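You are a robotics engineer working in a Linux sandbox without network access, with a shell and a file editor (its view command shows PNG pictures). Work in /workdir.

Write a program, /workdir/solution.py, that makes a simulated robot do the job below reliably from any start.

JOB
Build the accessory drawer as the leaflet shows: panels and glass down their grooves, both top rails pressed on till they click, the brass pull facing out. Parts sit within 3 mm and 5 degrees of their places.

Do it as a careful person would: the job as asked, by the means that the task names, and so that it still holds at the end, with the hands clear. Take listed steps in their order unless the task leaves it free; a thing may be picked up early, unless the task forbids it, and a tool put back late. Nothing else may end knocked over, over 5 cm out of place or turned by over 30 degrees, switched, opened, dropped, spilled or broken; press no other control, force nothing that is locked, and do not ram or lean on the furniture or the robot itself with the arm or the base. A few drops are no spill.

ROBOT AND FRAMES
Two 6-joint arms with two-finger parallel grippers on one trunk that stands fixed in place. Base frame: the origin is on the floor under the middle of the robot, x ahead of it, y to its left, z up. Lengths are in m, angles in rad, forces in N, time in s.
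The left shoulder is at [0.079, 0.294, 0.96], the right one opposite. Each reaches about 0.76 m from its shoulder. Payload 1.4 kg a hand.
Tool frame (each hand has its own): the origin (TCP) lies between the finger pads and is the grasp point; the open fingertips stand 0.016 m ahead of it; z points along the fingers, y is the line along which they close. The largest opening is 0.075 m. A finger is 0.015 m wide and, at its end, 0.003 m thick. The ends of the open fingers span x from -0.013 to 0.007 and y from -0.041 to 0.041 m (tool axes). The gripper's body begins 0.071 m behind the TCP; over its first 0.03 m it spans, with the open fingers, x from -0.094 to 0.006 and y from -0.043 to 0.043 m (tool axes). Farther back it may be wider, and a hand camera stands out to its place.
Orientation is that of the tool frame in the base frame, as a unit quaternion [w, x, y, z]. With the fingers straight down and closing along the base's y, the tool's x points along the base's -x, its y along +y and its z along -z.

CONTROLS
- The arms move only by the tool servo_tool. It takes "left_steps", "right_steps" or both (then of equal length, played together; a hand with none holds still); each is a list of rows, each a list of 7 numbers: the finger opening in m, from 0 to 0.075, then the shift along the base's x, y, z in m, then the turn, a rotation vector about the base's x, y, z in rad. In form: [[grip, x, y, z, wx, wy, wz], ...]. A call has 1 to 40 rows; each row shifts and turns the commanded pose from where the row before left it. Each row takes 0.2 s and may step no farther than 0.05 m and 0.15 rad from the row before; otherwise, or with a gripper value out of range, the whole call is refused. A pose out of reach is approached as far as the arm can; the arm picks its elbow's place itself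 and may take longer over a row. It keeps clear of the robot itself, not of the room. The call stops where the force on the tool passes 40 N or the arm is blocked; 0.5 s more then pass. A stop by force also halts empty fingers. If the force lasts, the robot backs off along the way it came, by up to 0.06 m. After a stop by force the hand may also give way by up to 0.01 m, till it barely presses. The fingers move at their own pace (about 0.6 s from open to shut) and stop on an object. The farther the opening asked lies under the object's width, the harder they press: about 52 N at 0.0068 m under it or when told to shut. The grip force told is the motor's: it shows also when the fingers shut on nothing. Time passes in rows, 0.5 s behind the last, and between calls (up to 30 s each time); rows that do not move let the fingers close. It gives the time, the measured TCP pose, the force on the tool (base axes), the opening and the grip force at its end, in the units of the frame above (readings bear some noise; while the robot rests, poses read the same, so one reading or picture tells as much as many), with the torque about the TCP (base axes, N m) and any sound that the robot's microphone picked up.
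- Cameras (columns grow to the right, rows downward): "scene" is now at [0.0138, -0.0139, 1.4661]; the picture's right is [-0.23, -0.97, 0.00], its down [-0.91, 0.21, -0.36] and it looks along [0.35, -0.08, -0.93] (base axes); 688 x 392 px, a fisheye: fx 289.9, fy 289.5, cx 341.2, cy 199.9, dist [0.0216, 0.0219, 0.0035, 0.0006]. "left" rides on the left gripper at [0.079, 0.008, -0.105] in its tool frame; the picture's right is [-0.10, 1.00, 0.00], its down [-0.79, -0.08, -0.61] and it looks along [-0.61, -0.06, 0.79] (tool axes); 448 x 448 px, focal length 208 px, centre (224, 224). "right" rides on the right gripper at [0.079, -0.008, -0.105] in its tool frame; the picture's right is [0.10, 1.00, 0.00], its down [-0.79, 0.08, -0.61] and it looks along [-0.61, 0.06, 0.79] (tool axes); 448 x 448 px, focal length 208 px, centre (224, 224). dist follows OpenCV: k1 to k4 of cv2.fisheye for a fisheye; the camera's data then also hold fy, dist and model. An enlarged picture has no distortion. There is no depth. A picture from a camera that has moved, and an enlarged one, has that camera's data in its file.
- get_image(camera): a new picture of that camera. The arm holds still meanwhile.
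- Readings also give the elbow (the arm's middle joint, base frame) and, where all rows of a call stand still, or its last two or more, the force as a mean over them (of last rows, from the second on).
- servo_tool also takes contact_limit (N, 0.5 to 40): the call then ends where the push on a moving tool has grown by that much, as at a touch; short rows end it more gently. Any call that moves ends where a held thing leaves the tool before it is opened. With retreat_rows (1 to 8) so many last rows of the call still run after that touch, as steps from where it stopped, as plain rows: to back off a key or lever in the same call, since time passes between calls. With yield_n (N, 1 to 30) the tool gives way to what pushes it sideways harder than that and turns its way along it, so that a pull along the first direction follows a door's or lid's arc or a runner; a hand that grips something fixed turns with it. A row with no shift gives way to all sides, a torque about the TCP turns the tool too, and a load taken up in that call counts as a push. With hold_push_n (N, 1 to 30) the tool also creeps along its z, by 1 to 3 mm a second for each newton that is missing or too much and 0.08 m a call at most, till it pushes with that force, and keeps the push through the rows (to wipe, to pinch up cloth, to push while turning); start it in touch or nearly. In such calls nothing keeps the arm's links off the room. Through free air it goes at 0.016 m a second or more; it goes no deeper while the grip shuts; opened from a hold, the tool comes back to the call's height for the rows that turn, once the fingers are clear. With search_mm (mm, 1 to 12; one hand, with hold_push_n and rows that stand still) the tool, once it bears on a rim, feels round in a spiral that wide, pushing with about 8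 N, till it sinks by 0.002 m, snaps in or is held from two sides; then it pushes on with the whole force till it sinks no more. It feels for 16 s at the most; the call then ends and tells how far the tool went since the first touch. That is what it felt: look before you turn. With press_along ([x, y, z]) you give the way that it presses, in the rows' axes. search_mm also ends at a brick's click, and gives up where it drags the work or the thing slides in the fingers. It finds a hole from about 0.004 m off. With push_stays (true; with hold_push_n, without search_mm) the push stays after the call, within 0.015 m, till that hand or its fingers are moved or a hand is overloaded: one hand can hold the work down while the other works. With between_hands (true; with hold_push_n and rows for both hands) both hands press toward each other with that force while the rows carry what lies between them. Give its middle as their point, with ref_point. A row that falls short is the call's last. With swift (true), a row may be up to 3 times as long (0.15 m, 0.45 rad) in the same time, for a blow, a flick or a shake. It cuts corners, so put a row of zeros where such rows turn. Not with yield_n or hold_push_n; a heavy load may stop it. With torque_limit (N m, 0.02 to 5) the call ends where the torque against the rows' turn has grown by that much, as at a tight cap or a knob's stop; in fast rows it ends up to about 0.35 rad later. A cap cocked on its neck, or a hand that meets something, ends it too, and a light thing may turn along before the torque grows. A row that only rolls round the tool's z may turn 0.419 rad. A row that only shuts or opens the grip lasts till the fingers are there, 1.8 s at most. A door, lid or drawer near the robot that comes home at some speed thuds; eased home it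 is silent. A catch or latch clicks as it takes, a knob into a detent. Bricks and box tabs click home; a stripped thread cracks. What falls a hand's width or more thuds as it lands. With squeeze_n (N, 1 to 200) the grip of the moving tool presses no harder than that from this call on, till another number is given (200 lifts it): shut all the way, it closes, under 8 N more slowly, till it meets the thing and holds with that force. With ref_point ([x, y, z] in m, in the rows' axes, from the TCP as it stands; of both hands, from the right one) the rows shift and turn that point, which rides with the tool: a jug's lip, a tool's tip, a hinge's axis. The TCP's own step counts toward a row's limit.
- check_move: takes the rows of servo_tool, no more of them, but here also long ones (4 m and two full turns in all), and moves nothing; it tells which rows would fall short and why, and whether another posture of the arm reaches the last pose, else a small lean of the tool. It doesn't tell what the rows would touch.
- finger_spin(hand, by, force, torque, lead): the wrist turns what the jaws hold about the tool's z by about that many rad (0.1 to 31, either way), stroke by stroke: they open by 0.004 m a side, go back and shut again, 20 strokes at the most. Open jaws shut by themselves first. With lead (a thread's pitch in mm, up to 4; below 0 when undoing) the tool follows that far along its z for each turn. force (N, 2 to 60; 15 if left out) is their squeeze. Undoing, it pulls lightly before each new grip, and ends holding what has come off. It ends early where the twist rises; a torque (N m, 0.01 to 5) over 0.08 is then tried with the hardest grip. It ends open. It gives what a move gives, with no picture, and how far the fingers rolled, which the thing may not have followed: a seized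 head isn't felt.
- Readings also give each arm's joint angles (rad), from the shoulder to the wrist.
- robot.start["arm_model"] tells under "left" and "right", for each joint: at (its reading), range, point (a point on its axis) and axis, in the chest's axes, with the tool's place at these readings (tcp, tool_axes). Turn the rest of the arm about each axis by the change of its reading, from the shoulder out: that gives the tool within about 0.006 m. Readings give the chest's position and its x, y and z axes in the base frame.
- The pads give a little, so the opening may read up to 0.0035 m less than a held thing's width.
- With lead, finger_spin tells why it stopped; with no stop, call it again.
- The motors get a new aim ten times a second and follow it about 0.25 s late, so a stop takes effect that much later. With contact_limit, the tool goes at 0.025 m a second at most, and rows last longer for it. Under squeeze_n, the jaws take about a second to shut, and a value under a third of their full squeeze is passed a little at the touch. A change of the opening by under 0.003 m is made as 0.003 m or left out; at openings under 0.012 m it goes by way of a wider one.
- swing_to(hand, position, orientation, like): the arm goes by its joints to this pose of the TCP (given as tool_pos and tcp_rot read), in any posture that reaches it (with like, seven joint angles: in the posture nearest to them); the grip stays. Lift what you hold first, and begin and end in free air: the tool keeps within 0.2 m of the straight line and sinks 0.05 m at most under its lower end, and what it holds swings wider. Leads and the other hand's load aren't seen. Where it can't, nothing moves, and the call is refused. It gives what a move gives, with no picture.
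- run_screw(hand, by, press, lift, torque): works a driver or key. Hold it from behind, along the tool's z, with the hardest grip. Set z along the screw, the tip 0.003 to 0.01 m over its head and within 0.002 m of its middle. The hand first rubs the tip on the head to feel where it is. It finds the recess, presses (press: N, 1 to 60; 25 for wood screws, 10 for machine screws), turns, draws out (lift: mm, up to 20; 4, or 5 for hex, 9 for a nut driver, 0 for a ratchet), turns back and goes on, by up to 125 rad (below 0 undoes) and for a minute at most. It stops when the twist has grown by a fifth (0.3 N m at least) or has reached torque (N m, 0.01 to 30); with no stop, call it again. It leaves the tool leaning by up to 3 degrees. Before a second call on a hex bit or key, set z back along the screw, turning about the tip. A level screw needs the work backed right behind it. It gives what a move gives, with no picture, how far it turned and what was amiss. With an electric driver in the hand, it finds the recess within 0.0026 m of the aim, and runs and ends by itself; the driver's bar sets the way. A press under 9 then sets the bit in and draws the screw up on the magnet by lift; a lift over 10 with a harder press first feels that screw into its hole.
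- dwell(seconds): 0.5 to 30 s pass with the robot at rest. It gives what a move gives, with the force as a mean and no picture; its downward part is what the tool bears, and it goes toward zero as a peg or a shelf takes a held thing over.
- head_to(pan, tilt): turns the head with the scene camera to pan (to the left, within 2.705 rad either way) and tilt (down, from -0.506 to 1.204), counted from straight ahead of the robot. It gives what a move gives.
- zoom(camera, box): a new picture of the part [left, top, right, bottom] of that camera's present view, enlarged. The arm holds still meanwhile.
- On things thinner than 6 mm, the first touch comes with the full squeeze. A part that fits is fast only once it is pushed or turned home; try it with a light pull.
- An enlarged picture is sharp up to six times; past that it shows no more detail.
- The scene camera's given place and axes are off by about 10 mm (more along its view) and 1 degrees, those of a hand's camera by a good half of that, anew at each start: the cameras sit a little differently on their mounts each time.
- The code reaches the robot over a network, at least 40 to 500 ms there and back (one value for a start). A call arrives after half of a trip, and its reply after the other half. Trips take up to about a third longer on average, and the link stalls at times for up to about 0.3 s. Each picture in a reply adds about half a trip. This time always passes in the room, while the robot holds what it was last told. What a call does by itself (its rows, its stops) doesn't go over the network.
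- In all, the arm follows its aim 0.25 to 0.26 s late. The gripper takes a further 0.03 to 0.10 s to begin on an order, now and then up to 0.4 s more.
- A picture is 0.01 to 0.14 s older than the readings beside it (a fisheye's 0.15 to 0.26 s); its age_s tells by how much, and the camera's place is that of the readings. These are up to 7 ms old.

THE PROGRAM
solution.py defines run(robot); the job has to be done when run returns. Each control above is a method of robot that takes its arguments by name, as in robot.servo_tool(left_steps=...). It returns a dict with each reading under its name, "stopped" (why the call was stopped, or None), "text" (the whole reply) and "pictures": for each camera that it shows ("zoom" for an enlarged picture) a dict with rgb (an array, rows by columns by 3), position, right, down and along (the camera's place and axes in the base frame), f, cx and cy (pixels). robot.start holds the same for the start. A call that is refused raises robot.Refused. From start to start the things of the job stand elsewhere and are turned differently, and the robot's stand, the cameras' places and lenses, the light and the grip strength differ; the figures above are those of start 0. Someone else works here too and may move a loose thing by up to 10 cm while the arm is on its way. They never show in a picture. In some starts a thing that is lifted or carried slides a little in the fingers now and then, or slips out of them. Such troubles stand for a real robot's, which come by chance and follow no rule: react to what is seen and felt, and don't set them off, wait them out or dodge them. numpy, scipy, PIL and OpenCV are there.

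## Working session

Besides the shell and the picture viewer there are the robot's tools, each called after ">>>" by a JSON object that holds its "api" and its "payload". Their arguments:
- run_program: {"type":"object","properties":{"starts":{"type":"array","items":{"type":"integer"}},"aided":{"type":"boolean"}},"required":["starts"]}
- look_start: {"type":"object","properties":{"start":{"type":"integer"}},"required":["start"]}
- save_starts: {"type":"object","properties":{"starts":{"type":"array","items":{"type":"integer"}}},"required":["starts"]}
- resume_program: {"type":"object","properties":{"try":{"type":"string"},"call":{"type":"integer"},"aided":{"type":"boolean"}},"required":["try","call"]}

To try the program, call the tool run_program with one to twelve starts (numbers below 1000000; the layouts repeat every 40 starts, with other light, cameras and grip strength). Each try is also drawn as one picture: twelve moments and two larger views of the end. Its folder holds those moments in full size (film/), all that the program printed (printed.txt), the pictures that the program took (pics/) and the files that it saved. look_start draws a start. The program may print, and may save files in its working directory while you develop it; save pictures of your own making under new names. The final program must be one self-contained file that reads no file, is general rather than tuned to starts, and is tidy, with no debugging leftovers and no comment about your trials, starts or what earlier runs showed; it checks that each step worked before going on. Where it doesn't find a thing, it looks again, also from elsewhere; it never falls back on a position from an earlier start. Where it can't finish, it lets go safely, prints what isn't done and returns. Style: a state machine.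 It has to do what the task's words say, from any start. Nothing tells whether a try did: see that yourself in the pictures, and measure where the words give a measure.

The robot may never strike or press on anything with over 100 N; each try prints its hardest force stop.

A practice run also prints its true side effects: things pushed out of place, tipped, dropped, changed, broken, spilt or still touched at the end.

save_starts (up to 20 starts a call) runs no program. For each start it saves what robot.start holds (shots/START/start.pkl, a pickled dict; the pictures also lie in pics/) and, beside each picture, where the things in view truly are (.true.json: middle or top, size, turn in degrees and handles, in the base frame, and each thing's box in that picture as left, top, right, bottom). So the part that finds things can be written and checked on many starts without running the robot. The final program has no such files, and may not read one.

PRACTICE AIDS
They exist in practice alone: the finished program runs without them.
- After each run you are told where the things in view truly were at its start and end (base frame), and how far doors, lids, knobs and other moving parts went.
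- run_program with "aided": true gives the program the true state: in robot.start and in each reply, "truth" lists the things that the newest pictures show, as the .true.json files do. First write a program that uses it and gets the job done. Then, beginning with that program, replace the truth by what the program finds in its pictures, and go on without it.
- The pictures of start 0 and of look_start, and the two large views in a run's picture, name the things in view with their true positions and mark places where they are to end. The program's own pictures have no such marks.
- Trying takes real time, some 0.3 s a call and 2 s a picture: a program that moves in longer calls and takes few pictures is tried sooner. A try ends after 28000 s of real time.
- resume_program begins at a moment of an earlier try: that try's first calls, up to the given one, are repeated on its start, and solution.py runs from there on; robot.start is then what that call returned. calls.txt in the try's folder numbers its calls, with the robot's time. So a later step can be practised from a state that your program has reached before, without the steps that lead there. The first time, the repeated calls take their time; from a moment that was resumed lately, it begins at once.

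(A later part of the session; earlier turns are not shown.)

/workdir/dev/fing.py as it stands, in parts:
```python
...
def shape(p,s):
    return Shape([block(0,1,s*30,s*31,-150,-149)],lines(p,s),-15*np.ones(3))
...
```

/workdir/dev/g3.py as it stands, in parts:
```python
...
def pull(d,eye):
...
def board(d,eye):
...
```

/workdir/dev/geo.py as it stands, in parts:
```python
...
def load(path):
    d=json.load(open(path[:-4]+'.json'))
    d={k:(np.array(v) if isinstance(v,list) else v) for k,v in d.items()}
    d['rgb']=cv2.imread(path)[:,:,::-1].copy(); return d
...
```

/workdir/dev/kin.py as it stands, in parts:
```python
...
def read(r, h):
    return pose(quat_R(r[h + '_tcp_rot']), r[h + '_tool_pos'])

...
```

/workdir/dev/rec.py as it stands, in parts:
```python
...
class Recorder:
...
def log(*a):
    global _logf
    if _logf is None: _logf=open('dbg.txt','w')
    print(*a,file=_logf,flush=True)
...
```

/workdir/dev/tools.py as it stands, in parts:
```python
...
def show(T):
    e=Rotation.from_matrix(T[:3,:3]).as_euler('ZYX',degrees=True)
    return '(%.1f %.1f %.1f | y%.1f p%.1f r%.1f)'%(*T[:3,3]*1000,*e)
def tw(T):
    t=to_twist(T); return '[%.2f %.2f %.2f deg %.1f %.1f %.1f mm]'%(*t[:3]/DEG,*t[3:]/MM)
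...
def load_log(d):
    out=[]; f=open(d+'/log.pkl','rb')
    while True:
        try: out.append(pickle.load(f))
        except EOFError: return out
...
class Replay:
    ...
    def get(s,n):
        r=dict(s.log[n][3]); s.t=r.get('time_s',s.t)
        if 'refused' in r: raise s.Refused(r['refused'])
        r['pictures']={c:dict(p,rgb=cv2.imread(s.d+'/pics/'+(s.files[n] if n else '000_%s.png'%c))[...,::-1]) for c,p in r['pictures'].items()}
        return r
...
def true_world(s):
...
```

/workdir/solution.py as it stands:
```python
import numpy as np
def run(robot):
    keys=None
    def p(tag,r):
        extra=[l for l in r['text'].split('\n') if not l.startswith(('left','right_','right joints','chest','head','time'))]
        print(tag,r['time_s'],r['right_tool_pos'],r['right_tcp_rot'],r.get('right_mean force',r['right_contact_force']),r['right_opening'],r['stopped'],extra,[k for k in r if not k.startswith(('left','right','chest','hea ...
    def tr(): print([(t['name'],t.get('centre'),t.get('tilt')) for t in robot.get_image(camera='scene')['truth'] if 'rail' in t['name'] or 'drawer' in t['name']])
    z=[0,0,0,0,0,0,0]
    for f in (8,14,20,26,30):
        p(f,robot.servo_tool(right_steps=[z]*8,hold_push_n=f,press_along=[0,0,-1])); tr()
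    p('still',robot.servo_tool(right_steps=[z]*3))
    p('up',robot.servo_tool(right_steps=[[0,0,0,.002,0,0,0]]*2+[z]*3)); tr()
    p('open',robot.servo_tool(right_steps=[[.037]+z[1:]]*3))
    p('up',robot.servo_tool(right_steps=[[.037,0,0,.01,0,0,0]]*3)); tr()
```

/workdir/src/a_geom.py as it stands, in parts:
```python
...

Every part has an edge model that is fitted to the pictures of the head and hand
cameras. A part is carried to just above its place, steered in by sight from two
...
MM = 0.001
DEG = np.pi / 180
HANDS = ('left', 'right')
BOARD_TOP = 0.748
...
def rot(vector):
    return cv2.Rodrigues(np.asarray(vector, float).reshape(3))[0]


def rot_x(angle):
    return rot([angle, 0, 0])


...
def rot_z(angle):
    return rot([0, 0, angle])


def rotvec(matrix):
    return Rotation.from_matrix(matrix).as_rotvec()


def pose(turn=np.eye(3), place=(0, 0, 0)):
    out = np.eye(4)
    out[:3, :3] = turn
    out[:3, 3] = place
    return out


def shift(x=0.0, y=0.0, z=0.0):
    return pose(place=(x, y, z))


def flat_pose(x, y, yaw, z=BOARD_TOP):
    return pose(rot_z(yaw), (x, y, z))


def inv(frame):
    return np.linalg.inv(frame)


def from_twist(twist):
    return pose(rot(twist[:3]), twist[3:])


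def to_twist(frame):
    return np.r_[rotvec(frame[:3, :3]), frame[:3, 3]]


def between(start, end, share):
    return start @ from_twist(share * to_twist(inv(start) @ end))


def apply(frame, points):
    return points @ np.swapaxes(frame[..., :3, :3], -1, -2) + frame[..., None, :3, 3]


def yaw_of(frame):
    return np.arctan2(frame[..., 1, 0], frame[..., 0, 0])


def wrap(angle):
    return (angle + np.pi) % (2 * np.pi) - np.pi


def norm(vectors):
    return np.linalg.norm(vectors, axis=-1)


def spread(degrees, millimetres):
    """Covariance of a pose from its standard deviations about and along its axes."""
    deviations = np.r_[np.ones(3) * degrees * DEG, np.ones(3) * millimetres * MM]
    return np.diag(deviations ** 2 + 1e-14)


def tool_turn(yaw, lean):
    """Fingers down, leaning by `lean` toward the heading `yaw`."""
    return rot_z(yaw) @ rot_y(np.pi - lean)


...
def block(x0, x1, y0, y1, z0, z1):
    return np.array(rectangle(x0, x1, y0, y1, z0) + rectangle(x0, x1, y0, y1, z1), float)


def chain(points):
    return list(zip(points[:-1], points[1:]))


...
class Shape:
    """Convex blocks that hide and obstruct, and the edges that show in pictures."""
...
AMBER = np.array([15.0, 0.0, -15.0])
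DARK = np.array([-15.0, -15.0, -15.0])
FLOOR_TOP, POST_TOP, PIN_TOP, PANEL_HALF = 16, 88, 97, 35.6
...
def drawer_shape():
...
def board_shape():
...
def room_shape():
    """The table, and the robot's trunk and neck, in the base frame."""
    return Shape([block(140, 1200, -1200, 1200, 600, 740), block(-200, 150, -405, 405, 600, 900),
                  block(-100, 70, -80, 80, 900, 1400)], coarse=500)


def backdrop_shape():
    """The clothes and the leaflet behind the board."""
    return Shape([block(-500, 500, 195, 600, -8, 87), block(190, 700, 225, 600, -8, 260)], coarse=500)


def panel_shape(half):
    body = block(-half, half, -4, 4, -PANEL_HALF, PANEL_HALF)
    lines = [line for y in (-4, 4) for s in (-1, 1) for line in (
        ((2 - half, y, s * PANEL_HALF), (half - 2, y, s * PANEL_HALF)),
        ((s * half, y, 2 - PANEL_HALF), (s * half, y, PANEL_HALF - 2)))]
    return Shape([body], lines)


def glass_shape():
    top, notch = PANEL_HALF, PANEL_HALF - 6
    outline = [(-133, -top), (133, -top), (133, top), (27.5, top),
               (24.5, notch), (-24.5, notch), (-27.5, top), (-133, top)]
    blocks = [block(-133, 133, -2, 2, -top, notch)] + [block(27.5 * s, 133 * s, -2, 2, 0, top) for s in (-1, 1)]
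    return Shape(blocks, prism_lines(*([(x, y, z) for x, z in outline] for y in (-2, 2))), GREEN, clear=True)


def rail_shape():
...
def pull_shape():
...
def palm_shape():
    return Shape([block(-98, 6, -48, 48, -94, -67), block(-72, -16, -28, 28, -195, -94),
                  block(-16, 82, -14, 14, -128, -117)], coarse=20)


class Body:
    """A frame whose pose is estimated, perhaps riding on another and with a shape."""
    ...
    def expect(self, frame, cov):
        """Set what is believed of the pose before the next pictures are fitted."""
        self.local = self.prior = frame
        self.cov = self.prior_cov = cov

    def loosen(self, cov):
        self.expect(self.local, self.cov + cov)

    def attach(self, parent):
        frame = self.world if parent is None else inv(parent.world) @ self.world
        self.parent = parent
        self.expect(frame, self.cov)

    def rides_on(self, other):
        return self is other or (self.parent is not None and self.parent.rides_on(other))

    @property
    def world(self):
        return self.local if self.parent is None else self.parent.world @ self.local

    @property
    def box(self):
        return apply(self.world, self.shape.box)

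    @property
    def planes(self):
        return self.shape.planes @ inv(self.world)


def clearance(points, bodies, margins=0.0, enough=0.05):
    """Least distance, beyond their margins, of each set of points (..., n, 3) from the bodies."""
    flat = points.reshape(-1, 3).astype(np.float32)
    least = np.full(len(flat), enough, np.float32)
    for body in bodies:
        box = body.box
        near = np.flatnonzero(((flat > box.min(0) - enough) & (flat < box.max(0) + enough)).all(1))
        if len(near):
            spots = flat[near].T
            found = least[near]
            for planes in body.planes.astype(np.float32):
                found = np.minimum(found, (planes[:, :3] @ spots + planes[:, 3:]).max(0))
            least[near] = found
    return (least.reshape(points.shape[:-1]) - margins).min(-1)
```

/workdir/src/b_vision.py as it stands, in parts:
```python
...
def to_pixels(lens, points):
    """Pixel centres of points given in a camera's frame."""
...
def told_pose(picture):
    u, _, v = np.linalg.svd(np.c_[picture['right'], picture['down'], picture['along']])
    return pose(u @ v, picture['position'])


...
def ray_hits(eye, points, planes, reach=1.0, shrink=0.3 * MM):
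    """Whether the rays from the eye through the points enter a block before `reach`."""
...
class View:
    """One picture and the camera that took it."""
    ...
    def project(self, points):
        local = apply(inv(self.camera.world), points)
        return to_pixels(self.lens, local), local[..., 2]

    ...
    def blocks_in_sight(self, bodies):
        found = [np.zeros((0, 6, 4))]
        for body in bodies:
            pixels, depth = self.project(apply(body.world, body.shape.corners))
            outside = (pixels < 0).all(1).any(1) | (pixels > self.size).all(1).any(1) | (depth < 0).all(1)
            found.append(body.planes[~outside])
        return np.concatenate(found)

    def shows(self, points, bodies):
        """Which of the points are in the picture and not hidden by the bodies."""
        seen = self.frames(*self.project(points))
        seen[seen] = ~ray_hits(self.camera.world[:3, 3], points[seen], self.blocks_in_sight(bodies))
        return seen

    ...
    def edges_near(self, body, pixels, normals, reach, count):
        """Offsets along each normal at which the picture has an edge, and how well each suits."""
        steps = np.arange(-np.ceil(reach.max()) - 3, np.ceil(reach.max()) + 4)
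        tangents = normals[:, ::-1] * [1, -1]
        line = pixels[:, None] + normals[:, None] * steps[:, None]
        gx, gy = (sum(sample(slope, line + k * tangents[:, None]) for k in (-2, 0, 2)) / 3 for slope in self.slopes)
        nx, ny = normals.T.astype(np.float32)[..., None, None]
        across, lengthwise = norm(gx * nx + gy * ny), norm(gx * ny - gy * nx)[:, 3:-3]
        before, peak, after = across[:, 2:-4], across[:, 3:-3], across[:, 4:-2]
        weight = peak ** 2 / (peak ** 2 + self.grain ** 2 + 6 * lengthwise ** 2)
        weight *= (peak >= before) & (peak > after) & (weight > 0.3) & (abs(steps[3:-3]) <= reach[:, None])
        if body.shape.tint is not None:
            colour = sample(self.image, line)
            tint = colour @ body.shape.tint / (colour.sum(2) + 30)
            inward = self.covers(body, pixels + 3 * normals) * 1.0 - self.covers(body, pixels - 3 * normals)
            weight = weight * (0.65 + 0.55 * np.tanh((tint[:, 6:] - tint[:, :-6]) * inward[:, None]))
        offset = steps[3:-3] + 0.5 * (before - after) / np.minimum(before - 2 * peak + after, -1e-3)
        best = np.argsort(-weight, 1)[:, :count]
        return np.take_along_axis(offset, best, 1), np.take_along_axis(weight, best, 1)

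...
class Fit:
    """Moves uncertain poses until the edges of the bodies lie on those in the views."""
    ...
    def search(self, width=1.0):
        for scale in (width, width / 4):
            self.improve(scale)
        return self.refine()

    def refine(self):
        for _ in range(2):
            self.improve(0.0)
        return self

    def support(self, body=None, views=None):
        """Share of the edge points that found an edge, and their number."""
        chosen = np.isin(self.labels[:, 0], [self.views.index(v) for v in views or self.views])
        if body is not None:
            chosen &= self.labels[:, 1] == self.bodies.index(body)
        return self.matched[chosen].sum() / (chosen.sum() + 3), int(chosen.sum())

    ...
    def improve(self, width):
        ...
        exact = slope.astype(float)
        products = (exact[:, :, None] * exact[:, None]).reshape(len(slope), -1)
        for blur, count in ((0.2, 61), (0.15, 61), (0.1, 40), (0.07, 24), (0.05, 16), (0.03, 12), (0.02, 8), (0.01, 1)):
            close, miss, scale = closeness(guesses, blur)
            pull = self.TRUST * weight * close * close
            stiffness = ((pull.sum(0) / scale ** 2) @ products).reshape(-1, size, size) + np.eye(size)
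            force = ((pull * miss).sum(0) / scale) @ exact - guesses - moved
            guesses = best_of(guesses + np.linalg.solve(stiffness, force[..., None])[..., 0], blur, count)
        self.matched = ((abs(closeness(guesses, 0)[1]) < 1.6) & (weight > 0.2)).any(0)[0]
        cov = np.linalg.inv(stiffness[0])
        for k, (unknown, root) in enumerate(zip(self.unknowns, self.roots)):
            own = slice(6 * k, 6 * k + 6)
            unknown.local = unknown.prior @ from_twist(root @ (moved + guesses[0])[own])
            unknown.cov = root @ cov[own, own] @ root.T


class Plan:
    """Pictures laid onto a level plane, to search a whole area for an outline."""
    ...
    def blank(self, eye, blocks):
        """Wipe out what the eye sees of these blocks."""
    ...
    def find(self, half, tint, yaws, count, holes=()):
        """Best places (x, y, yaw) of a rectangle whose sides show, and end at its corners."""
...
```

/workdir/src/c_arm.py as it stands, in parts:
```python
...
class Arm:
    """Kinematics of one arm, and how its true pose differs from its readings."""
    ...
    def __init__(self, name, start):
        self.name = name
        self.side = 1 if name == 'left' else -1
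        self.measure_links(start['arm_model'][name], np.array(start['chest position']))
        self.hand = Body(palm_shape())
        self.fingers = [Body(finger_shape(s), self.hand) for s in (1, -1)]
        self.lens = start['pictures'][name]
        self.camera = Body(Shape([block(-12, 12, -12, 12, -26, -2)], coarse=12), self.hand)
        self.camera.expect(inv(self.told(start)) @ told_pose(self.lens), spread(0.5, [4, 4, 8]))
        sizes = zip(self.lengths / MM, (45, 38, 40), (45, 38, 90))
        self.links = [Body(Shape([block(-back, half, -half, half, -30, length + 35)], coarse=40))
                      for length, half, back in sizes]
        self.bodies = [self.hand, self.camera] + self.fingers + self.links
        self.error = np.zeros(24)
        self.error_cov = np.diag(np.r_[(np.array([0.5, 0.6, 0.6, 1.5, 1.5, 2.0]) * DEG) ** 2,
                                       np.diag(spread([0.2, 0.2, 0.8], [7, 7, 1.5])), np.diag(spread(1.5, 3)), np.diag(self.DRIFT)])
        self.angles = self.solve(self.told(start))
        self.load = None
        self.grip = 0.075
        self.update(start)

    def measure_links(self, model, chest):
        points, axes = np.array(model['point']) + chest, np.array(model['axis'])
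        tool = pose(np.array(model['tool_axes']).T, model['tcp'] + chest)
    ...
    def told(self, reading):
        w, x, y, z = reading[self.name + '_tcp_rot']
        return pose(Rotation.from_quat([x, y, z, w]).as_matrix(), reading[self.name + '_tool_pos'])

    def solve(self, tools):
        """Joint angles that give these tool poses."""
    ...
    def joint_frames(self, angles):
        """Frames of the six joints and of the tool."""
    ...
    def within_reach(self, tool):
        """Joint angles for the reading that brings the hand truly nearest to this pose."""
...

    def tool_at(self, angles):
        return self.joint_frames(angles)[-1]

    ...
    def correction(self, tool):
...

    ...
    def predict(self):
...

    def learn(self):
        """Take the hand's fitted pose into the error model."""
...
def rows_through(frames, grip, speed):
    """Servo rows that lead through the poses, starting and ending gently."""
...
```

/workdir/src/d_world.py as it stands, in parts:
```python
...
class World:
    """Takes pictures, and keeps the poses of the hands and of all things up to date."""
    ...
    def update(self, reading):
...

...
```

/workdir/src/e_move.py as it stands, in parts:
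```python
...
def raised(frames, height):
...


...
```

```bash
cd /workdir && python3 - <<'E'
exec(open('/workdir/dev/tools.py').read())
L=load_log('runs/010_start5')
R=Replay('runs/010_start5'); A={n:Arm(n,R.start) for n in HANDS}
C={n:A[n].told(R.start) for n in HANDS}
for n,name,args,r in L[1:]:
    if name!='servo_tool': continue
    for h in HANDS:
        if h+'_steps' in args:
            for row in args[h+'_steps']:
                C[h]=pose(rot(row[4:])@C[h][:3,:3],C[h][:3,3]+row[1:4])
            T=A[h].told(r)
            if h=='right' and (n<66 or n>258): print(n,h,len(args[h+'_steps']),'read-cmd',((T-C[h])[:3,3]*1000).round(1),'dq deg',((A[h].solve(T)-A[h].solve(C[h]))/DEG).round(2),r[h+'_contact_force'])
E
```

```text
4 right 14 read-cmd [ 1.   0.2 -0.5] dq deg [ 0.45  0.1   0.03 -0.04  0.26 -0.17] [0.0, -1.1, 0.6]
18 right 14 read-cmd [-0.3 -1.9  1.5] dq deg [-0.3  -0.26 -0.03  0.13  0.01 -0.05] [-0.8, 0.5, 0.6]
20 right 6 read-cmd [-1.7 -0.9  0.9] dq deg [-0.11 -0.21 -0.09  0.61  0.26  0.25] [-1.8, 0.5, 0.5]
22 right 7 read-cmd [ 1.1 -1.7  3.2] dq deg [-0.04 -0.19 -0.79  1.17  0.42  0.11] [0.2, -0.9, 0.7]
24 right 2 read-cmd [ 0.1 -0.7  1.3] dq deg [-0.06 -0.15 -0.19  0.37  0.09  0.  ] [0.4, 0.3, 0.2]
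26 right 2 read-cmd [ 0.  -1.4  1. ] dq deg [-0.05 -0.07 -0.25  0.41  0.36  0.05] [0.7, -0.8, 0.3]
28 right 6 read-cmd [-5.  -1.1 -6.1] dq deg [-0.19  0.71  0.26  0.34  0.35 -0.04] [0.2, -0.1, -2.5]
29 right 25 read-cmd [-1.9 -2.5 -6.9] dq deg [-0.1  -0.16  1.75 -0.87  0.32  0.27] [10.5, 2.5, 2.0]
33 right 5 read-cmd [-1.  -3.  -5.4] dq deg [-0.15  0.21  0.7  -0.15  0.39 -0.22] [2.8, 0.5, -1.0]
37 right 4 read-cmd [-1.1 -3.3 -6.8] dq deg [-0.18  0.66  0.13  0.37  0.36 -0.6 ] [2.6, 0.8, 0.9]
41 right 2 read-cmd [-2.2 -3.3 -8.8] dq deg [-0.18  0.41  1.05 -0.26  0.26 -0.23] [-7.0, -2.7, -2.7]
45 right 2 read-cmd [-1.4 -2.4 -5.6] dq deg [-0.12  0.18  0.82 -0.26  0.24 -0.17] [13.0, 3.3, 0.4]
49 right 6 read-cmd [-2.2 -2.  -4.2] dq deg [-0.07  0.24  0.38  0.21  0.21  0.03] [1.8, 0.0, -1.4]
53 right 8 read-cmd [-2.2 -2.  -2.4] dq deg [-0.08  0.13  0.19  0.4   0.16  0.06] [-9.2, -3.1, -1.8]
57 right 9 read-cmd [-2.6 -2.2 -1.7] dq deg [-0.03 -0.25  0.74 -0.02  0.36  0.23] [2.7, 0.4, -1.1]
61 right 2 read-cmd [-1.8 -1.7 -1.9] dq deg [-0.08 -0.15  0.65 -0.18  0.13  0.16] [0.2, -0.5, 0.5]
62 right 7 read-cmd [-0.3 -1.8 -3.7] dq deg [-0.14  0.25  0.32 -0.26  0.14  0.27] [-1.5, 0.4, -1.4]
262 right 14 read-cmd [ 0.8 -2.3  1.1] dq deg [-0.24  0.01 -0.32  0.04  0.03  0.08] [-5.3, 1.1, 0.0]
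264 right 6 read-cmd [ 1.7 -0.2  1.5] dq deg [-0.02  0.12 -0.62  0.37 -0.27 -0.33] [-1.3, -0.1, 1.4]
266 right 5 read-cmd [2.  0.7 2.6] dq deg [ 0.2  -0.22 -0.29  0.2   0.03 -0.11] [7.6, -3.2, -1.2]
268 right 2 read-cmd [0.7 0.2 1.3] dq deg [ 0.06 -0.25  0.11 -0.09 -0.06 -0.22] [-1.9, 1.8, 0.9]
270 right 2 read-cmd [ 1.5 -0.2  1.3] dq deg [ 0.1   0.05 -0.45  0.26  0.07 -0.19] [0.3, 0.4, 1.1]
272 right 6 read-cmd [ 0.7  1.5 -4. ] dq deg [ 0.22  0.88 -0.61  0.2  -0.02 -0.06] [7.0, -3.6, -2.7]
273 right 15 read-cmd [ 1.3  0.6 -0.9] dq deg [ 0.08  0.77 -0.96  0.58  0.02 -0.07] [8.6, 0.6, -0.7]
277 right 6 read-cmd [ 0.7 -1.1  1.7] dq deg [-0.14 -0.24 -0.07  0.07  0.11  0.08] [0.1, -0.3, 0.0]
281 right 4 read-cmd [ 0.9 -0.9  2.1] dq deg [-0.1  -0.44  0.13 -0.17  0.09 -0.19] [-0.5, 0.3, 0.1]
285 right 2 read-cmd [ 0.9 -1.   1.3] dq deg [-0.11 -0.08 -0.19  0.1   0.06 -0.38] [0.3, 0.3, 0.1]
289 right 2 read-cmd [ 0.5 -0.5 -1.2] dq deg [-0.05  0.46 -0.44  0.29  0.08 -0.1 ] [-6.8, -1.2, -1.2]
293 right 4 read-cmd [ 1.8 -0.3  1.5] dq deg [-0.11  0.09 -0.55  0.28 -0.07 -0.04] [0.1, -0.2, 0.2]
297 right 4 read-cmd [1.8 0.  2.9] dq deg [-0.01 -0.09 -0.59  0.41  0.06 -0.05] [1.3, -0.2, 1.6]
301 right 4 read-cmd [2.1 0.1 8.4] dq deg [-0.05 -0.57 -1.14  1.31 -0.03 -0.08] [1.5, 0.5, 4.8]
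305 right 2 read-cmd [ 1.9 -0.4  9.4] dq deg [-0.11 -0.7  -1.16  1.46 -0.03 -0.15] [0.5, 0.0, 0.3]
306 right 7 read-cmd [-0.6 -1.  -2.9] dq deg [-0.1   0.51 -0.05  0.08  0.05 -0.14] [-2.0, 0.1, -3.2]
```

```bash
cd /workdir && cat > dev/e7.py <<'E'
def run(robot):
    robot=Recorder(robot)
    w=World(robot); arm=w.arms[1]; C=[arm.tool.copy()]
    rng=np.random.default_rng(0)
    def send(frames):
        rows=[]
        for f in frames:
            rows.append([0.02,*(f-C[0])[:3,3],*rotvec(f[:3,:3]@C[0][:3,:3].T)]); C[0]=f
        w.update(robot.servo_tool(right_steps=[[float(v) for v in r] for r in rows]))
    def line(a,b,n): return [between(a,b,(k+1)/n) for k in range(n)]
    for T0 in (pose(tool_turn(0.3,0.0),(0.43,-0.2,0.93)),pose(tool_turn(0.7,0.4),(0.55,-0.05,0.93))):
        send(line(C[0],T0,12))
        q0=arm.solve(T0)
        for mode in ('direct','back','back2','dither','dither2'):
            E=[];Q=[];D=[]
            for k in range(8):
                T=T0@from_twist(rng.normal(size=6)*[.003,.003,.003,.001,.001,.001]); q=arm.solve(T)
                if mode=='direct': send(line(C[0],T,2))
                if mode.startswith('back'):
                    s=1 if mode=='back' else .6
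                    B=arm.tool_at(arm.solve(raised(T,.02*s))+np.array([.8,0,0,0,1,1])*DEG*s)
                    send(line(C[0],B,3)+[B]+line(B,T,5))
                if mode.startswith('dither'):
                    amp=np.array([.45,.9,1.3,.8,.7,.7])*DEG
                    fr=[arm.tool_at(q+amp*a*(-1)**i) for i,a in enumerate(np.linspace(1,.1,10))]
                    send([f for f in fr for _ in range(1 if mode=='dither' else 2)]+[T])
                E.append(to_twist(inv(T)@arm.tool)); Q.append(arm.angles-q)
                A=arm.tool.copy()
                send(line(T,raised(T,-.005),3)); D.append((arm.tool-A)[:3,3])
                if mode=='direct': send(line(C[0],T,2))
            E=np.array(E);Q=np.array(Q);D=np.array(D)
            log(mode,'sd',E.std(0)[:3]/DEG,E.std(0)[3:]/MM,'q mean',Q.mean(0)/DEG,'q sd',Q.std(0)/DEG,'desc',D.mean(0)/MM,D.std(0)/MM)
E
cat src/*.py dev/rec.py dev/e7.py > solution.py
```

```text
(no output)
```

>>> {"api": "run_program", "payload": {"starts": [5,2]}}

```text
start 5: the program ran to its end; ended at 328 s after 178 calls; force stops 0; side effects: none; picture: runs/012_start5/film.png
truly, at the start (base frame, m): drawer floor middle [0.429, -0.092, 0.796], turned -91.0 degrees; side panel middle [0.463, 0.123, 0.784], turned -91.0 degrees; side panel middle [0.463, 0.188, 0.784], turned -91.0 degrees; back panel middle [0.425, -0.372, 0.784], turned -1.0 degrees; glass pane middle [0.426, -0.307, 0.784], turned -1.0 degrees; brass pull middle [0.274, 0.118, 0.758], turned -154.0 degrees; top rail middle [0.459, 0.319, 0.758], turned 35.0 degrees; top rail middle [0.454, -0.451, 0.762], turned -105.0 degrees; grey work board middle [0.429, -0.092, 0.752], turned -91.0 degrees
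truly, at the end (base frame, m): drawer floor middle [0.429, -0.092, 0.796], turned -91.0 degrees; side panel middle [0.463, 0.123, 0.784], turned -91.0 degrees; side panel middle [0.463, 0.188, 0.784], turned -91.0 degrees; back panel middle [0.425, -0.372, 0.784], turned -1.0 degrees; glass pane middle [0.426, -0.307, 0.784], turned -1.0 degrees; brass pull middle [0.274, 0.118, 0.758], turned -154.0 degrees; top rail middle [0.459, 0.319, 0.758], turned 35.0 degrees; top rail middle [0.454, -0.451, 0.762], turned -105.0 degrees; grey work board middle [0.429, -0.092, 0.752], turned -91.0 degrees; white lounge t-shirt middle [0.738, -0.183, 0.784], its own corners (two of the hem, then the upper outer ends) [[0.832, -0.175, 0.743], [0.728, -0.201, 0.742], [0.819, -0.054, 0.752], [0.807, -0.242, 0.741]], the middle of its top edge [0.628, -0.151, 0.745], 12% lying open; olive lounge shorts middle [0.749, 0.134, 0.77], its own corners (two of the hem, then the upper outer ends) [[0.798, 0.126, 0.741], [0.794, 0.237, 0.741], [0.678, 0.259, 0.744], [0.652, 0.118, 0.743]], the middle of its top edge [0.726, 0.216, 0.741], 19% lying open

start 2: the program ran to its end; ended at 351 s after 178 calls; force stops 0; side effects: none; picture: runs/012_start2/film.png
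truly, at the start (base frame, m): drawer floor middle [0.423, -0.042, 0.796], turned -91.0 degrees; side panel middle [0.458, 0.172, 0.784], turned -91.0 degrees; side panel middle [0.46, 0.237, 0.784], turned -91.0 degrees; back panel middle [0.416, -0.322, 0.784], turned -1.0 degrees; glass pane middle [0.418, -0.257, 0.784], turned -1.0 degrees; brass pull middle [0.32, 0.222, 0.756], turned -78.0 degrees; top rail middle [0.44, 0.322, 0.762], turned 76.0 degrees; top rail middle [0.446, -0.467, 0.756], turned -121.0 degrees; grey work board middle [0.423, -0.042, 0.752], turned -91.0 degrees
truly, at the end (base frame, m): drawer floor middle [0.423, -0.042, 0.796], turned -91.0 degrees; side panel middle [0.458, 0.172, 0.784], turned -91.0 degrees; side panel middle [0.46, 0.237, 0.784], turned -91.0 degrees; glass pane middle [0.418, -0.257, 0.784], turned -1.0 degrees; brass pull middle [0.32, 0.222, 0.756], turned -78.0 degrees; top rail middle [0.44, 0.322, 0.762], turned 76.0 degrees; top rail middle [0.446, -0.467, 0.756], turned -121.0 degrees; grey work board middle [0.423, -0.042, 0.752], turned -91.0 degrees; white lounge t-shirt middle [0.738, -0.183, 0.784], its own corners (two of the hem, then the upper outer ends) [[0.832, -0.175, 0.743], [0.728, -0.201, 0.742], [0.819, -0.054, 0.752], [0.807, -0.242, 0.741]], the middle of its top edge [0.628, -0.151, 0.745], 12% lying open; olive lounge shorts middle [0.749, 0.134, 0.77], its own corners (two of the hem, then the upper outer ends) [[0.798, 0.126, 0.741], [0.794, 0.237, 0.741], [0.678, 0.259, 0.744], [0.652, 0.118, 0.743]], the middle of its top edge [0.726, 0.216, 0.741], 19% lying open
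```

```bash
cd /workdir && cat $(ls -d runs/* | tail -2 | sed 's,$,/dbg.txt,')
```

```text
direct sd [0.18 0.24 0.11] [0.47 0.29 1.33] q mean [-0.04 -0.09  0.23 -0.09 -0.1  -0.04] q sd [0.1  0.37 0.36 0.25 0.18 0.13] desc [ 0.09  0.01 -4.05] [0.64 0.17 0.86]
back sd [0.13 0.12 0.15] [0.59 0.51 0.91] q mean [ 0.17  0.28 -0.18  0.11  0.13  0.26] q sd [0.08 0.18 0.3  0.17 0.14 0.17] desc [ 0.15 -0.16 -4.62] [0.56 0.43 0.75]
back2 sd [0.19 0.19 0.16] [0.41 0.33 0.98] q mean [ 0.09  0.18  0.02 -0.09  0.06  0.31] q sd [0.1  0.17 0.25 0.22 0.19 0.12] desc [ 0.04  0.1  -4.75] [0.74 0.37 0.99]
dither sd [0.09 0.12 0.18] [0.25 0.48 1.2 ] q mean [-0.09  0.04  0.35 -0.41 -0.19  0.17] q sd [0.06 0.13 0.27 0.22 0.09 0.15] desc [ 0.   -0.26 -4.74] [0.32 0.48 0.86]
dither2 sd [0.06 0.12 0.11] [0.69 0.61 0.67] q mean [-0.19  0.01  0.86 -0.85 -0.27  0.13] q sd [0.1  0.12 0.28 0.17 0.05 0.16] desc [ 0.2   0.19 -3.81] [0.72 0.43 0.7 ]
direct sd [0.2  0.42 0.1 ] [2.08 0.68 2.09] q mean [-0.24 -5.09 10.96 -5.62  0.14  0.79] q sd [0.08 1.96 4.15 2.13 0.19 0.15] desc [-0.41 -0.46 -7.81] [0.94 0.51 3.45]
back sd [0.14 0.12 0.1 ] [0.53 0.39 0.71] q mean [-0.11 -5.3  10.91 -5.59  0.33  0.97] q sd [0.07 2.37 4.73 2.44 0.15 0.14] desc [ -1.    -0.91 -10.72] [0.38 0.52 1.  ]
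back2 sd [0.07 0.13 0.09] [0.5  0.39 0.47] q mean [-0.19 -6.69 13.66 -7.21  0.48  0.92] q sd [0.05 1.48 2.99 1.48 0.07 0.1 ] desc [-1.05 -0.59 -9.41] [0.45 0.26 1.13]
dither sd [0.05 0.15 0.11] [0.47 0.53 0.62] q mean [-0.3  -6.4  13.3  -7.1   0.35  0.68] q sd [0.06 0.66 1.23 0.66 0.07 0.1 ] desc [ -1.22  -0.82 -10.6 ] [0.48 0.49 0.99]
dither2 sd [0.11 0.17 0.13] [1.05 0.63 0.91] q mean [-0.31 -6.34 13.38 -7.19  0.34  0.7 ] q sd [0.07 0.84 1.56 0.84 0.09 0.11] desc [-0.99 -0.47 -9.99] [0.67 0.74 0.89]
direct sd [0.13 0.21 0.11] [0.67 0.37 1.28] q mean [-0.05  0.27 -0.51  0.33 -0.06  0.01] q sd [0.05 0.35 0.35 0.17 0.13 0.1 ] desc [-0.28  0.24 -4.4 ] [0.74 0.32 0.94]
back sd [0.14 0.15 0.11] [0.7  0.66 1.02] q mean [ 0.26  0.66 -0.85  0.45  0.2   0.3 ] q sd [0.07 0.18 0.3  0.23 0.14 0.16] desc [ 0.05  0.03 -4.63] [0.87 0.47 0.95]
back2 sd [0.18 0.23 0.08] [0.62 0.44 1.01] q mean [ 0.15  0.52 -0.63  0.29  0.06  0.27] q sd [0.09 0.24 0.36 0.27 0.17 0.14] desc [ 0.14  0.04 -4.78] [0.5  0.38 0.97]
dither sd [0.11 0.14 0.1 ] [0.42 0.55 1.36] q mean [-0.06  0.31 -0.17 -0.16 -0.07  0.19] q sd [0.07 0.13 0.34 0.29 0.11 0.09] desc [-0.14 -0.22 -4.65] [0.5  0.37 1.1 ]
dither2 sd [0.07 0.06 0.11] [0.39 0.64 0.59] q mean [-0.16  0.27  0.39 -0.6  -0.18  0.15] q sd [0.11 0.13 0.15 0.1  0.07 0.14] desc [ 0.05  0.1  -4.49] [0.46 0.53 0.37]
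direct sd [0.19 0.47 0.13] [1.18 0.91 1.83] q mean [-0.21 -3.96  8.69 -4.47  0.29  0.89] q sd [0.09 2.09 4.44 2.42 0.14 0.2 ] desc [-0.6  -0.65 -8.09] [0.6  0.6  2.17]
back sd [0.21 0.25 0.06] [1.   0.67 1.18] q mean [-0.12 -5.61 11.98 -6.31  0.54  0.93] q sd [0.04 1.14 2.3  1.2  0.18 0.08] desc [-0.48 -0.27 -8.  ] [0.91 0.62 1.57]
back2 sd [0.11 0.21 0.11] [0.94 0.51 0.89] q mean [-0.08 -6.16 13.16 -7.22  0.67  1.05] q sd [0.06 1.3  2.56 1.32 0.15 0.09] desc [ -1.26  -0.8  -10.05] [0.99 0.26 1.76]
dither sd [0.1  0.25 0.08] [0.89 0.58 1.15] q mean [-0.12 -6.67 14.44 -7.85  0.49  0.94] q sd [0.07 1.01 1.87 1.09 0.08 0.1 ] desc [-1.   -0.62 -9.36] [0.99 0.4  2.01]
dither2 sd [0.07 0.24 0.13] [0.83 0.48 1.28] q mean [-0.09 -7.41 16.01 -8.9   0.49  1.  ] q sd [0.04 0.95 1.66 0.91 0.08 0.11] desc [-0.76 -0.44 -8.76] [0.76 0.45 2.18]
```

```bash
cd /workdir
python3 - <<'E'
exec(open('/workdir/dev/tools.py').read())
for s in range(40):
    w=true_world(s); B=inv(w.board.world)
    f=lambda b:'(%4.0f %4.0f %4.0f)'%(*(B@b.world)[:2,3]*1000,yaw_of(B@b.world)/DEG)
    print(s,'D',f(w.drawer),'P',f(w.parts[6]),'R',f(w.parts[4]),f(w.parts[5]))
E
```

```text
0 D (   4   34    6) P (-155 -166 -116) R (-435   49   24) ( 438    9 -111)
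1 D (  24   45    2) P (  30 -177  -29) R (-414   -2  -56) ( 401    5 -120)
2 D (  -0    2   -0) P (-262 -105   13) R (-364   13 -103) ( 424   33   60)
3 D (  -0   -2   -0) P (  62 -157   44) R (-427   -8  -55) ( 427  -33 -117)
4 D ( -47   24  -90) P (-381 -113  114) R (-433   55   67) ( 339  -35   90)
5 D (  -0   -1   -0) P (-207 -160  -63) R (-411   22 -144) ( 358   30   76)
6 D (   0    0    0) P (-411  -30  -23) R (-355   -1   90) ( 329  -47   85)
7 D ( -26   13  -89) P (-328 -154   21) R (-355   -4   90) ( 406  -41 -133)
8 D ( -19   12  106) P (-208 -129  -79) R (-431   20   48) ( 433   -2   24)
9 D (  19   21  170) P (-199 -159  109) R (-443    7 -141) ( 410  -11    5)
10 D (  27   -2  -91) P (-201 -126 -106) R (-423   -5  -39) ( 439  -14  -53)
11 D (   0    0    0) P (-343 -147  -28) R (-444   -6  -55) ( 411    3  -75)
12 D (  -6   33  171) P ( -41 -143   87) R (-427   39   55) ( 390  -90  -72)
13 D ( -50   16  -87) P (-306 -157  -29) R (-435    6 -132) ( 434  -50 -107)
14 D (  23   39   12) P (-293 -124  -86) R (-403   80  103) ( 384  -80   94)
15 D (  72   19  -84) P (-287 -152  158) R (-368   21 -106) ( 443  -41  168)
16 D (  28   16 -104) P (-377 -150  -75) R (-355    5   90) ( 443  -25  -81)
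17 D (   0    2    0) P (-185 -147  -13) R (-406   64  132) ( 423   23   50)
18 D (  52   30   90) P (-290 -186  -18) R (-416   24 -146) ( 429  -39  -30)
19 D (  -8   25 -163) P (-237 -108  150) R (-420   64  -56) ( 358  -50   68)
20 D ( -43   -7  102) P (-404  -82  104) R (-355   -4   90) ( 425   -2  155)
21 D (  45   22   92) P (-304 -114 -136) R (-418   21   68) ( 424    7  -93)
22 D (   0   -2    0) P (-312 -158 -102) R (-437   15 -177) ( 390  -24   86)
23 D (  41   10  -95) P (-311 -116  -89) R (-424    9   56) ( 416   15  -91)
24 D ( -30   -7  104) P (-301 -164  -76) R (-355    0   90) ( 414   43   86)
25 D (   5   44    8) P (-417  -23   94) R (-355    5   90) ( 377  -53 -125)
26 D (  33   10 -109) P (-341 -139  -83) R (-416   81  -90) ( 431  -48  170)
27 D (  50   -7  -76) P (-215 -114  -28) R (-383   92  -50) ( 385  -46   92)
28 D (  39   55   -1) P (  46 -156    7) R (-388   47  -53) ( 336  -15   96)
29 D ( -29   -5    5) P (-300 -124 -154) R (-405   48   91) ( 396  -13  -99)
30 D (   0    0    0) P (-331 -164  -11) R (-418   51  -79) ( 363   19  111)
31 D (  -0    2    0) P (-251 -114   -4) R (-383   -0  -97) ( 423  -51  105)
32 D ( -76   39  -91) P (-327 -167   71) R (-401   41 -121) ( 349  -36  -89)
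33 D (  -0   -0    0) P (-137 -146 -146) R (-392   68   68) ( 445   -1 -146)
34 D ( -40   -2  -76) P (-290 -108  -89) R (-370   76  -91) ( 367  -79 -105)
35 D ( -27    2    4) P ( -63 -165 -108) R (-393   92   64) ( 443  -43  -66)
36 D ( -30   -4 -100) P (-236 -177  -30) R (-448    7   38) ( 402   38  131)
37 D (  24   45 -179) P (-407  -62 -154) R (-355    5   90) ( 377  -55   98)
38 D ( -49   26   98) P (-353 -112 -173) R (-458   32   90) (-458   32   90)
39 D (  -0   -2   -0) P (  25 -167 -106) R (-390   84  -63) ( 432   40  160)
```

```bash
cd /workdir && python3 - <<'E'
exec(open('/workdir/dev/tools.py').read())
from collections import defaultdict
R=defaultdict(list)
for s in range(40):
    w=true_world(s); B=inv(w.board.world)
    for c in ('scene','left','right'):
        for t in json.load(open(f'/workdir/shots/{s}/pics/000_{c}.true.json'))['things']:
            if 'centre' in t: R[t['name']].append(apply(B,np.array([t['centre']]))[0]*1000)
for k,v in R.items(): v=np.array(v); print(k,len(v),v.min(0).round(),v.max(0).round())
a=w.arms[0]; print(a.limits, a.lengths, a.wrist, a.base, a.shoulder, show(a.tool_at(a.rest_angles)))
E
```

```text
drawer floor 120 [-76.  -7.  48.] [72. 55. 48.]
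side panel 240 [-281.   25.   36.] [-214.   35.   36.]
back panel 120 [280.  -0.  36.] [280.   0.  36.]
glass pane 120 [215.  -1.  36.] [215.   1.  36.]
brass pull 120 [-417. -186.    2.] [ 62. -23.  10.]
top rail 237 [-458.  -90.   -2.] [445.  92.  14.]
grey work board 105 [-0. -2.  4.] [0. 3. 4.]
white lounge t-shirt 15 [ 82. 308.  36.] [ 98. 318.  36.]
olive lounge shorts 6 [-235.  325.   22.] [-214.  329.   22.]
[[-3.019  2.583]
 [-1.536  2.06 ]
 [ 0.3    2.814]
 [-1.295  1.776]
 [-1.536  1.536]
 [-2.059  2.06 ]] [0.264 0.252 0.074] [-0.044  0.    -0.166] [0.06 0.3  0.96] 0.01999449924354198 (137.1 531.6 989.5 | y-108.4 p25.3 r-180.0)
```

```bash
cd /workdir && python3 - <<'E'
import re
def sub(f,a,b):
    s=open(f).read(); assert s.count(a)==1,(f,a,s.count(a)); open(f,'w').write(s.replace(a,b))
f='src/b_vision.py'
sub(f,"""            weight = weight * (0.65 + 0.55 * np.tanh((tint[:, 6:] - tint[:, :-6]) * inward[:, None]))""",
"""            suits = 0.65 + 0.55 * np.tanh((tint[:, 6:] - tint[:, :-6]) * inward[:, None])
            weight = weight * np.maximum(suits, 0.1 if body.shape.clear else 0.55)""")
sub(f,"(weight > 0.2)).any(0)[0]","(weight > 0.15)).any(0)[0]")
f='src/a_geom.py'
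sub(f,"block(-98, 6, -48, 48, -94, -67)","block(-100, 7, -50, 50, -94, -65)")
sub(f,'''def flat_pose(''','''def spot(x, y, z, yaw=0):
    """A level pose, from millimetres and degrees."""
    return pose(rot_z(yaw * DEG), np.array([x, y, z]) * MM)


def raised(frames, height):
    return shift(z=height) @ frames


def flat_pose(''')
sub(f,'''def wrap(angle):
    return (angle + np.pi) % (2 * np.pi) - np.pi
''','''def near(one, other, degrees, millimetres):
    twist = to_twist(inv(one) @ other)
    return norm(twist[:3]) < degrees * DEG and norm(twist[3:]) < millimetres * MM
''')
sub(f,'''        near = np.flatnonzero(((flat > box.min(0) - enough) & (flat < box.max(0) + enough)).all(1))
        if len(near):
            spots = flat[near].T
            found = least[near]''','''        close = np.flatnonzero(((flat > box.min(0) - enough) & (flat < box.max(0) + enough)).all(1))
        if len(close):
            spots = flat[close].T
            found = least[close]''')
sub(f,"least[near] = found","least[close] = found")
sub(f,'''    @property
    def planes(self):''','''    @property
    def blocks(self):
        return apply(self.world, self.shape.corners)

    @property
    def hull(self):
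        return apply(self.world, self.shape.hull)

    @property
    def planes(self):''')
sub('src/b_vision.py',"self.project(apply(body.world, body.shape.corners))","self.project(body.blocks)")
f='src/c_arm.py'
sub(f,'''        self.update(start)

''','''        self.update(start)
        self.aim = self.tool

''')
sub(f,'''    @property
    def rest_angles''','''    def posed(self, angles):
        """The arm's bodies as they would stand at these joint angles."""
        frames = self.joint_frames(angles)
        hand = Body(self.hand.shape, None, frames[-1])
        return ([hand] + [Body(body.shape, hand, body.local) for body in [self.camera] + self.fingers]
                + [Body(link.shape, None, frame) for link, frame in zip(self.links, frames[1:])])

    @property
    def rest_angles''')
E
cat > src/d_world.py <<'E'
# ---------------------------------------------------------------- what is known of the scene

HALF_TURN = spot(0, 0, 0, 180)


class Drawer(Body):
    name = 'drawer floor'
    DOUBT = spread([0, 0, 1.5], [5, 5, 0])
    DEPTH = 0.037

    def __init__(self):
        super().__init__(drawer_shape())


class Part(Body):
    """A loose part, and the seats in the drawer that it may take.

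    DOUBT: how well its pose is known when it is first seen.
    TILTS: yaw, pitch and roll in which it may rest, in degrees.
    DEPTH: how far the fingers reach down beside it.
    ENTRY: its height over the seat when the guides begin to take it.
    PLAY: how far off it may be then, lengthwise and across.
    """
    TURNS = [np.eye(4), HALF_TURN]
    HOLES = ()
    PRESSED = True
    rack = None

    def __init__(self, name, shape, seats):
        super().__init__(shape)
        self.name, self.seats = name, seats
        self.ends = shape.half * [[-1, 0, -1], [1, 0, -1]]
        self.found = False
        self.done = False

    def offset_from(self, frame):
        """How far the two ends of the part's underside are from where they would be in that pose."""
        return apply(inv(frame) @ self.world, self.ends) - self.ends

    def end_boxes(self):
        box = block(-0.03, 0.03, -0.02, 0.02, -0.04, min(2 * self.shape.half[2], 0.075))
        return [apply(self.world, box + end) for end in self.ends]

    def tilted(self, frame):
        turns = Rotation.from_euler('ZYX', self.TILTS, degrees=True).as_matrix()
        return [pose(rot_z(yaw_of(frame)) @ turn, frame[:3, 3]) for turn in turns]


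class Panel(Part):
    DOUBT = spread([2, 0.3, 1.5], [6, 4, 0.5])
    TILTS = [(0, 0, 0)]
    DEPTH, ENTRY, PLAY = 0.03, 0.072, np.array([1.0, 0.8]) * MM
    PRESSED = False

    def __init__(self, name, shape, seats, rack):
        super().__init__(name, shape, seats)
        self.rack = rack


class Rail(Part):
    DOUBT = spread([12, 3, 2], [5, 5, 5])
    TILTS = [(0, 0, 0), (0, 5, 0), (0, -5, 0), (0, 0, 28), (0, 0, -28)]
    DEPTH, ENTRY, PLAY = 0.011, 0.009, np.array([0.6, 0.6]) * MM
    HOLES = HOLES


class Pull(Part):
    DOUBT = spread([7, 3, 5], [4, 4, 4])
    TILTS = [(yaw, 0, roll) for yaw in (0, 180) for roll in (4, 16, 32)]
    DEPTH, ENTRY, PLAY = 0.012, 0.0144, np.array([1.2, 0.7]) * MM
    TURNS = [np.eye(4)]


def drawer_parts():
    """The parts in the leaflet's order."""
    level = FLOOR_TOP + PANEL_HALF
    sides = [spot(x, 0, level, 90) for x in (139, -139)]
    rails = [spot(x, 0, POST_TOP + 6, 90) for x in (139, -139)]
    return [Panel('back panel', panel_shape(133), [spot(0, 99, level)], spot(280, 0, PANEL_HALF, 90)),
            Panel('first side panel', panel_shape(93), sides, spot(-215, 30, PANEL_HALF, 90)),
            Panel('second side panel', panel_shape(93), sides, spot(-280, 30, PANEL_HALF, 90)),
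            Panel('glass pane', glass_shape(), [spot(0, -99, level)], spot(215, 0, PANEL_HALF, 90)),
            Rail('first top rail', rail_shape(), rails),
            Rail('second top rail', rail_shape(), rails),
            Pull('brass pull', pull_shape(), [spot(0, -105.9, level + PANEL_HALF - 11.4)])]


class World:
    """Takes pictures, and keeps the poses of the hands and of all things up to date."""
    AREA = ((0.16, 0.8), (-0.8, 0.65))

    def __init__(self, robot):
        self.robot = robot
        self.arms = [Arm(name, robot.start) for name in HANDS]
        self.head = Body()
        self.board = Body(board_shape())
        self.drawer = Drawer()
        self.parts = drawer_parts()
        self.glass = self.parts[3]
        self.room = Body(room_shape())
        self.backdrop = Body(backdrop_shape(), self.board)
        self.clicks = 0

    @property
    def things(self):
        return [self.board, self.drawer] + [part for part in self.parts if part.found]

    @property
    def to_do(self):
        return [part for part in self.parts if not part.done]

    def other(self, arm):
        return self.arms[1 - self.arms.index(arm)]

    def obstacles(self, *apart):
        return [self.room, self.backdrop] + [t for t in self.things if not any(t.rides_on(b) for b in apart)]

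    def free_seats(self, part):
        return [seat for seat in part.seats
                if not any(other.done and near(other.local, seat, 360, 10) for other in self.parts)]

    def update(self, reading):
        self.clicks += any(word in str(reading.get('heard')) for word in ('snap', 'click'))
        for arm in self.arms:
            arm.update(reading)

    # pictures

    def zoom(self, name, box):
        return self.robot.zoom(camera=name, box=[int(v) for v in box])['pictures']['zoom']

    def close_view(self, points, arm=None):
        """An enlarged picture of these points, from the head or from a hand."""
        name, camera = (arm.name, arm.camera) if arm else ('scene', self.head)
        lens = self.robot.start['pictures'][name]
        size = np.array(lens['rgb'].shape[1::-1])
        pixels = np.clip(to_pixels(lens, apply(inv(camera.world), points)), 0, size)
        low, high = pixels.min(0), pixels.max(0)
        half = int(np.clip((high - low).max() / 2 + 6, 40, size.min() / 2))
        middle = np.clip((low + high) // 2, half, size - half)
        return View(self.zoom(name, np.r_[middle - half, middle + half]), camera)

    def hand_view(self, arm, thing=None):
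        """The hand camera's picture, enlarged if it is meant to show the small pull."""
        if isinstance(thing, Pull):
            return self.close_view(apply(thing.world, 1.8 * thing.shape.box), arm)
        return View(self.robot.get_image(camera=arm.name)['pictures'][arm.name], arm.camera)

    def overview(self):
        return [View(self.zoom('scene', (x, 100, x + 175, 275)), self.head) for x in (130, 260, 390)]

    # fitting

    def fit(self, views, bodies, unknowns):
        return Fit(views, bodies, unknowns, self.things + [body for arm in self.arms for body in arm.bodies])

    def best_pose(self, body, frames, doubt, views):
        """Fit the body from each of these poses and keep the best; returns the supports, best first."""
        results = []
        for frame in frames:
            body.expect(frame, doubt)
            results.append((self.fit(views, [body], [body]).search().support()[0], body.local, body.cov))
        results.sort(key=lambda result: -result[0])
        body.expect(*results[0][1:])
        return [result[0] for result in results]

    def observe(self, views, bodies, unknowns):
        """Fit the unknown poses, and those of the hands that took the pictures."""
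        arms = [arm for arm in self.arms if any(view.camera is arm.camera for view in views)]
        fit = self.fit(views, bodies, [arm.hand for arm in arms] + unknowns).search()
        for arm in arms:
            arm.learn()
        return fit

    # finding things

    def calibrate_hand(self, arm):
        """Find how the hand's camera sits on its mount, from the outline of the fingers."""
        view = View(self.zoom(arm.name, (110, 130, 340, 360)), arm.camera)
        if Fit([view], arm.fingers, [arm.camera], [arm.hand]).search().support()[0] < 0.7:
            arm.camera.expect(arm.camera.prior, arm.camera.prior_cov)
            return False
        arm.camera.loosen(spread(0.02, 0.1))
        return True

    def find_board(self, views):
        """The board lies level, so it also tells how the head camera sits."""
        self.head.expect(told_pose(views[0].lens), spread(1, [8, 8, 14]))
        plan = Plan(views, BOARD_TOP, self.AREA, 6 * MM)
        for place in plan.find((437.5, 167.5), -AMBER, np.arange(-110, -69) * DEG, 3):
            self.head.local = self.head.prior
            self.board.expect(flat_pose(*place), spread([0, 0, 2], [20, 20, 0]))
            if Fit(views, [self.board], [self.head, self.board], []).search().support()[0] > 0.45:
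                return True
        return False

    def find_drawer(self, views):
        yaw = yaw_of(self.drawer.world)
        plan = Plan(views, BOARD_TOP + 0.01, self.AREA, 5 * MM)
        frames = [flat_pose(*place) for place in plan.find((150, 110), -DARK, yaw + np.arange(-90, 90, 2) * DEG, 4)]
        return self.best_pose(self.drawer, frames, spread([0, 0, 3], [9, 9, 0]), views)[0] > 0.5

    def tell_front(self):
        """The glass has the narrower grooves."""
        frame = self.drawer.world
        views = [self.close_view(apply(frame, block(x - 15, x + 15, y - 15, y + 15, 0, PIN_TOP) * MM))
                 for x in (-139, 139) for y in (-99, 99)]
        best, other = self.best_pose(self.drawer, [frame, frame @ HALF_TURN], spread([0, 0, 0.2], [0.5, 0.5, 0]), views)
        return best - other > 0.02

    def guesses(self, part, views):
        """Poses in which the part might rest, the likeliest first."""
        half = part.shape.half
        plan = Plan(views, BOARD_TOP + 2 * half[2], self.AREA, 2.5 * MM)
        known = np.concatenate([thing.blocks for thing in self.things] + [self.backdrop.blocks[1:]])
        plan.blank(views[0].camera.world[:3, 3], known[1:])
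        tint = -DARK if part.shape.tint is None else part.shape.tint
        places = plan.find(half[:2] / MM, tint, np.arange(0, np.pi, 2 * MM / half[0]), 3, part.HOLES)
        return [flat_pose(*place, BOARD_TOP + half[2]) for place in places]

    def find_part(self, part, views):
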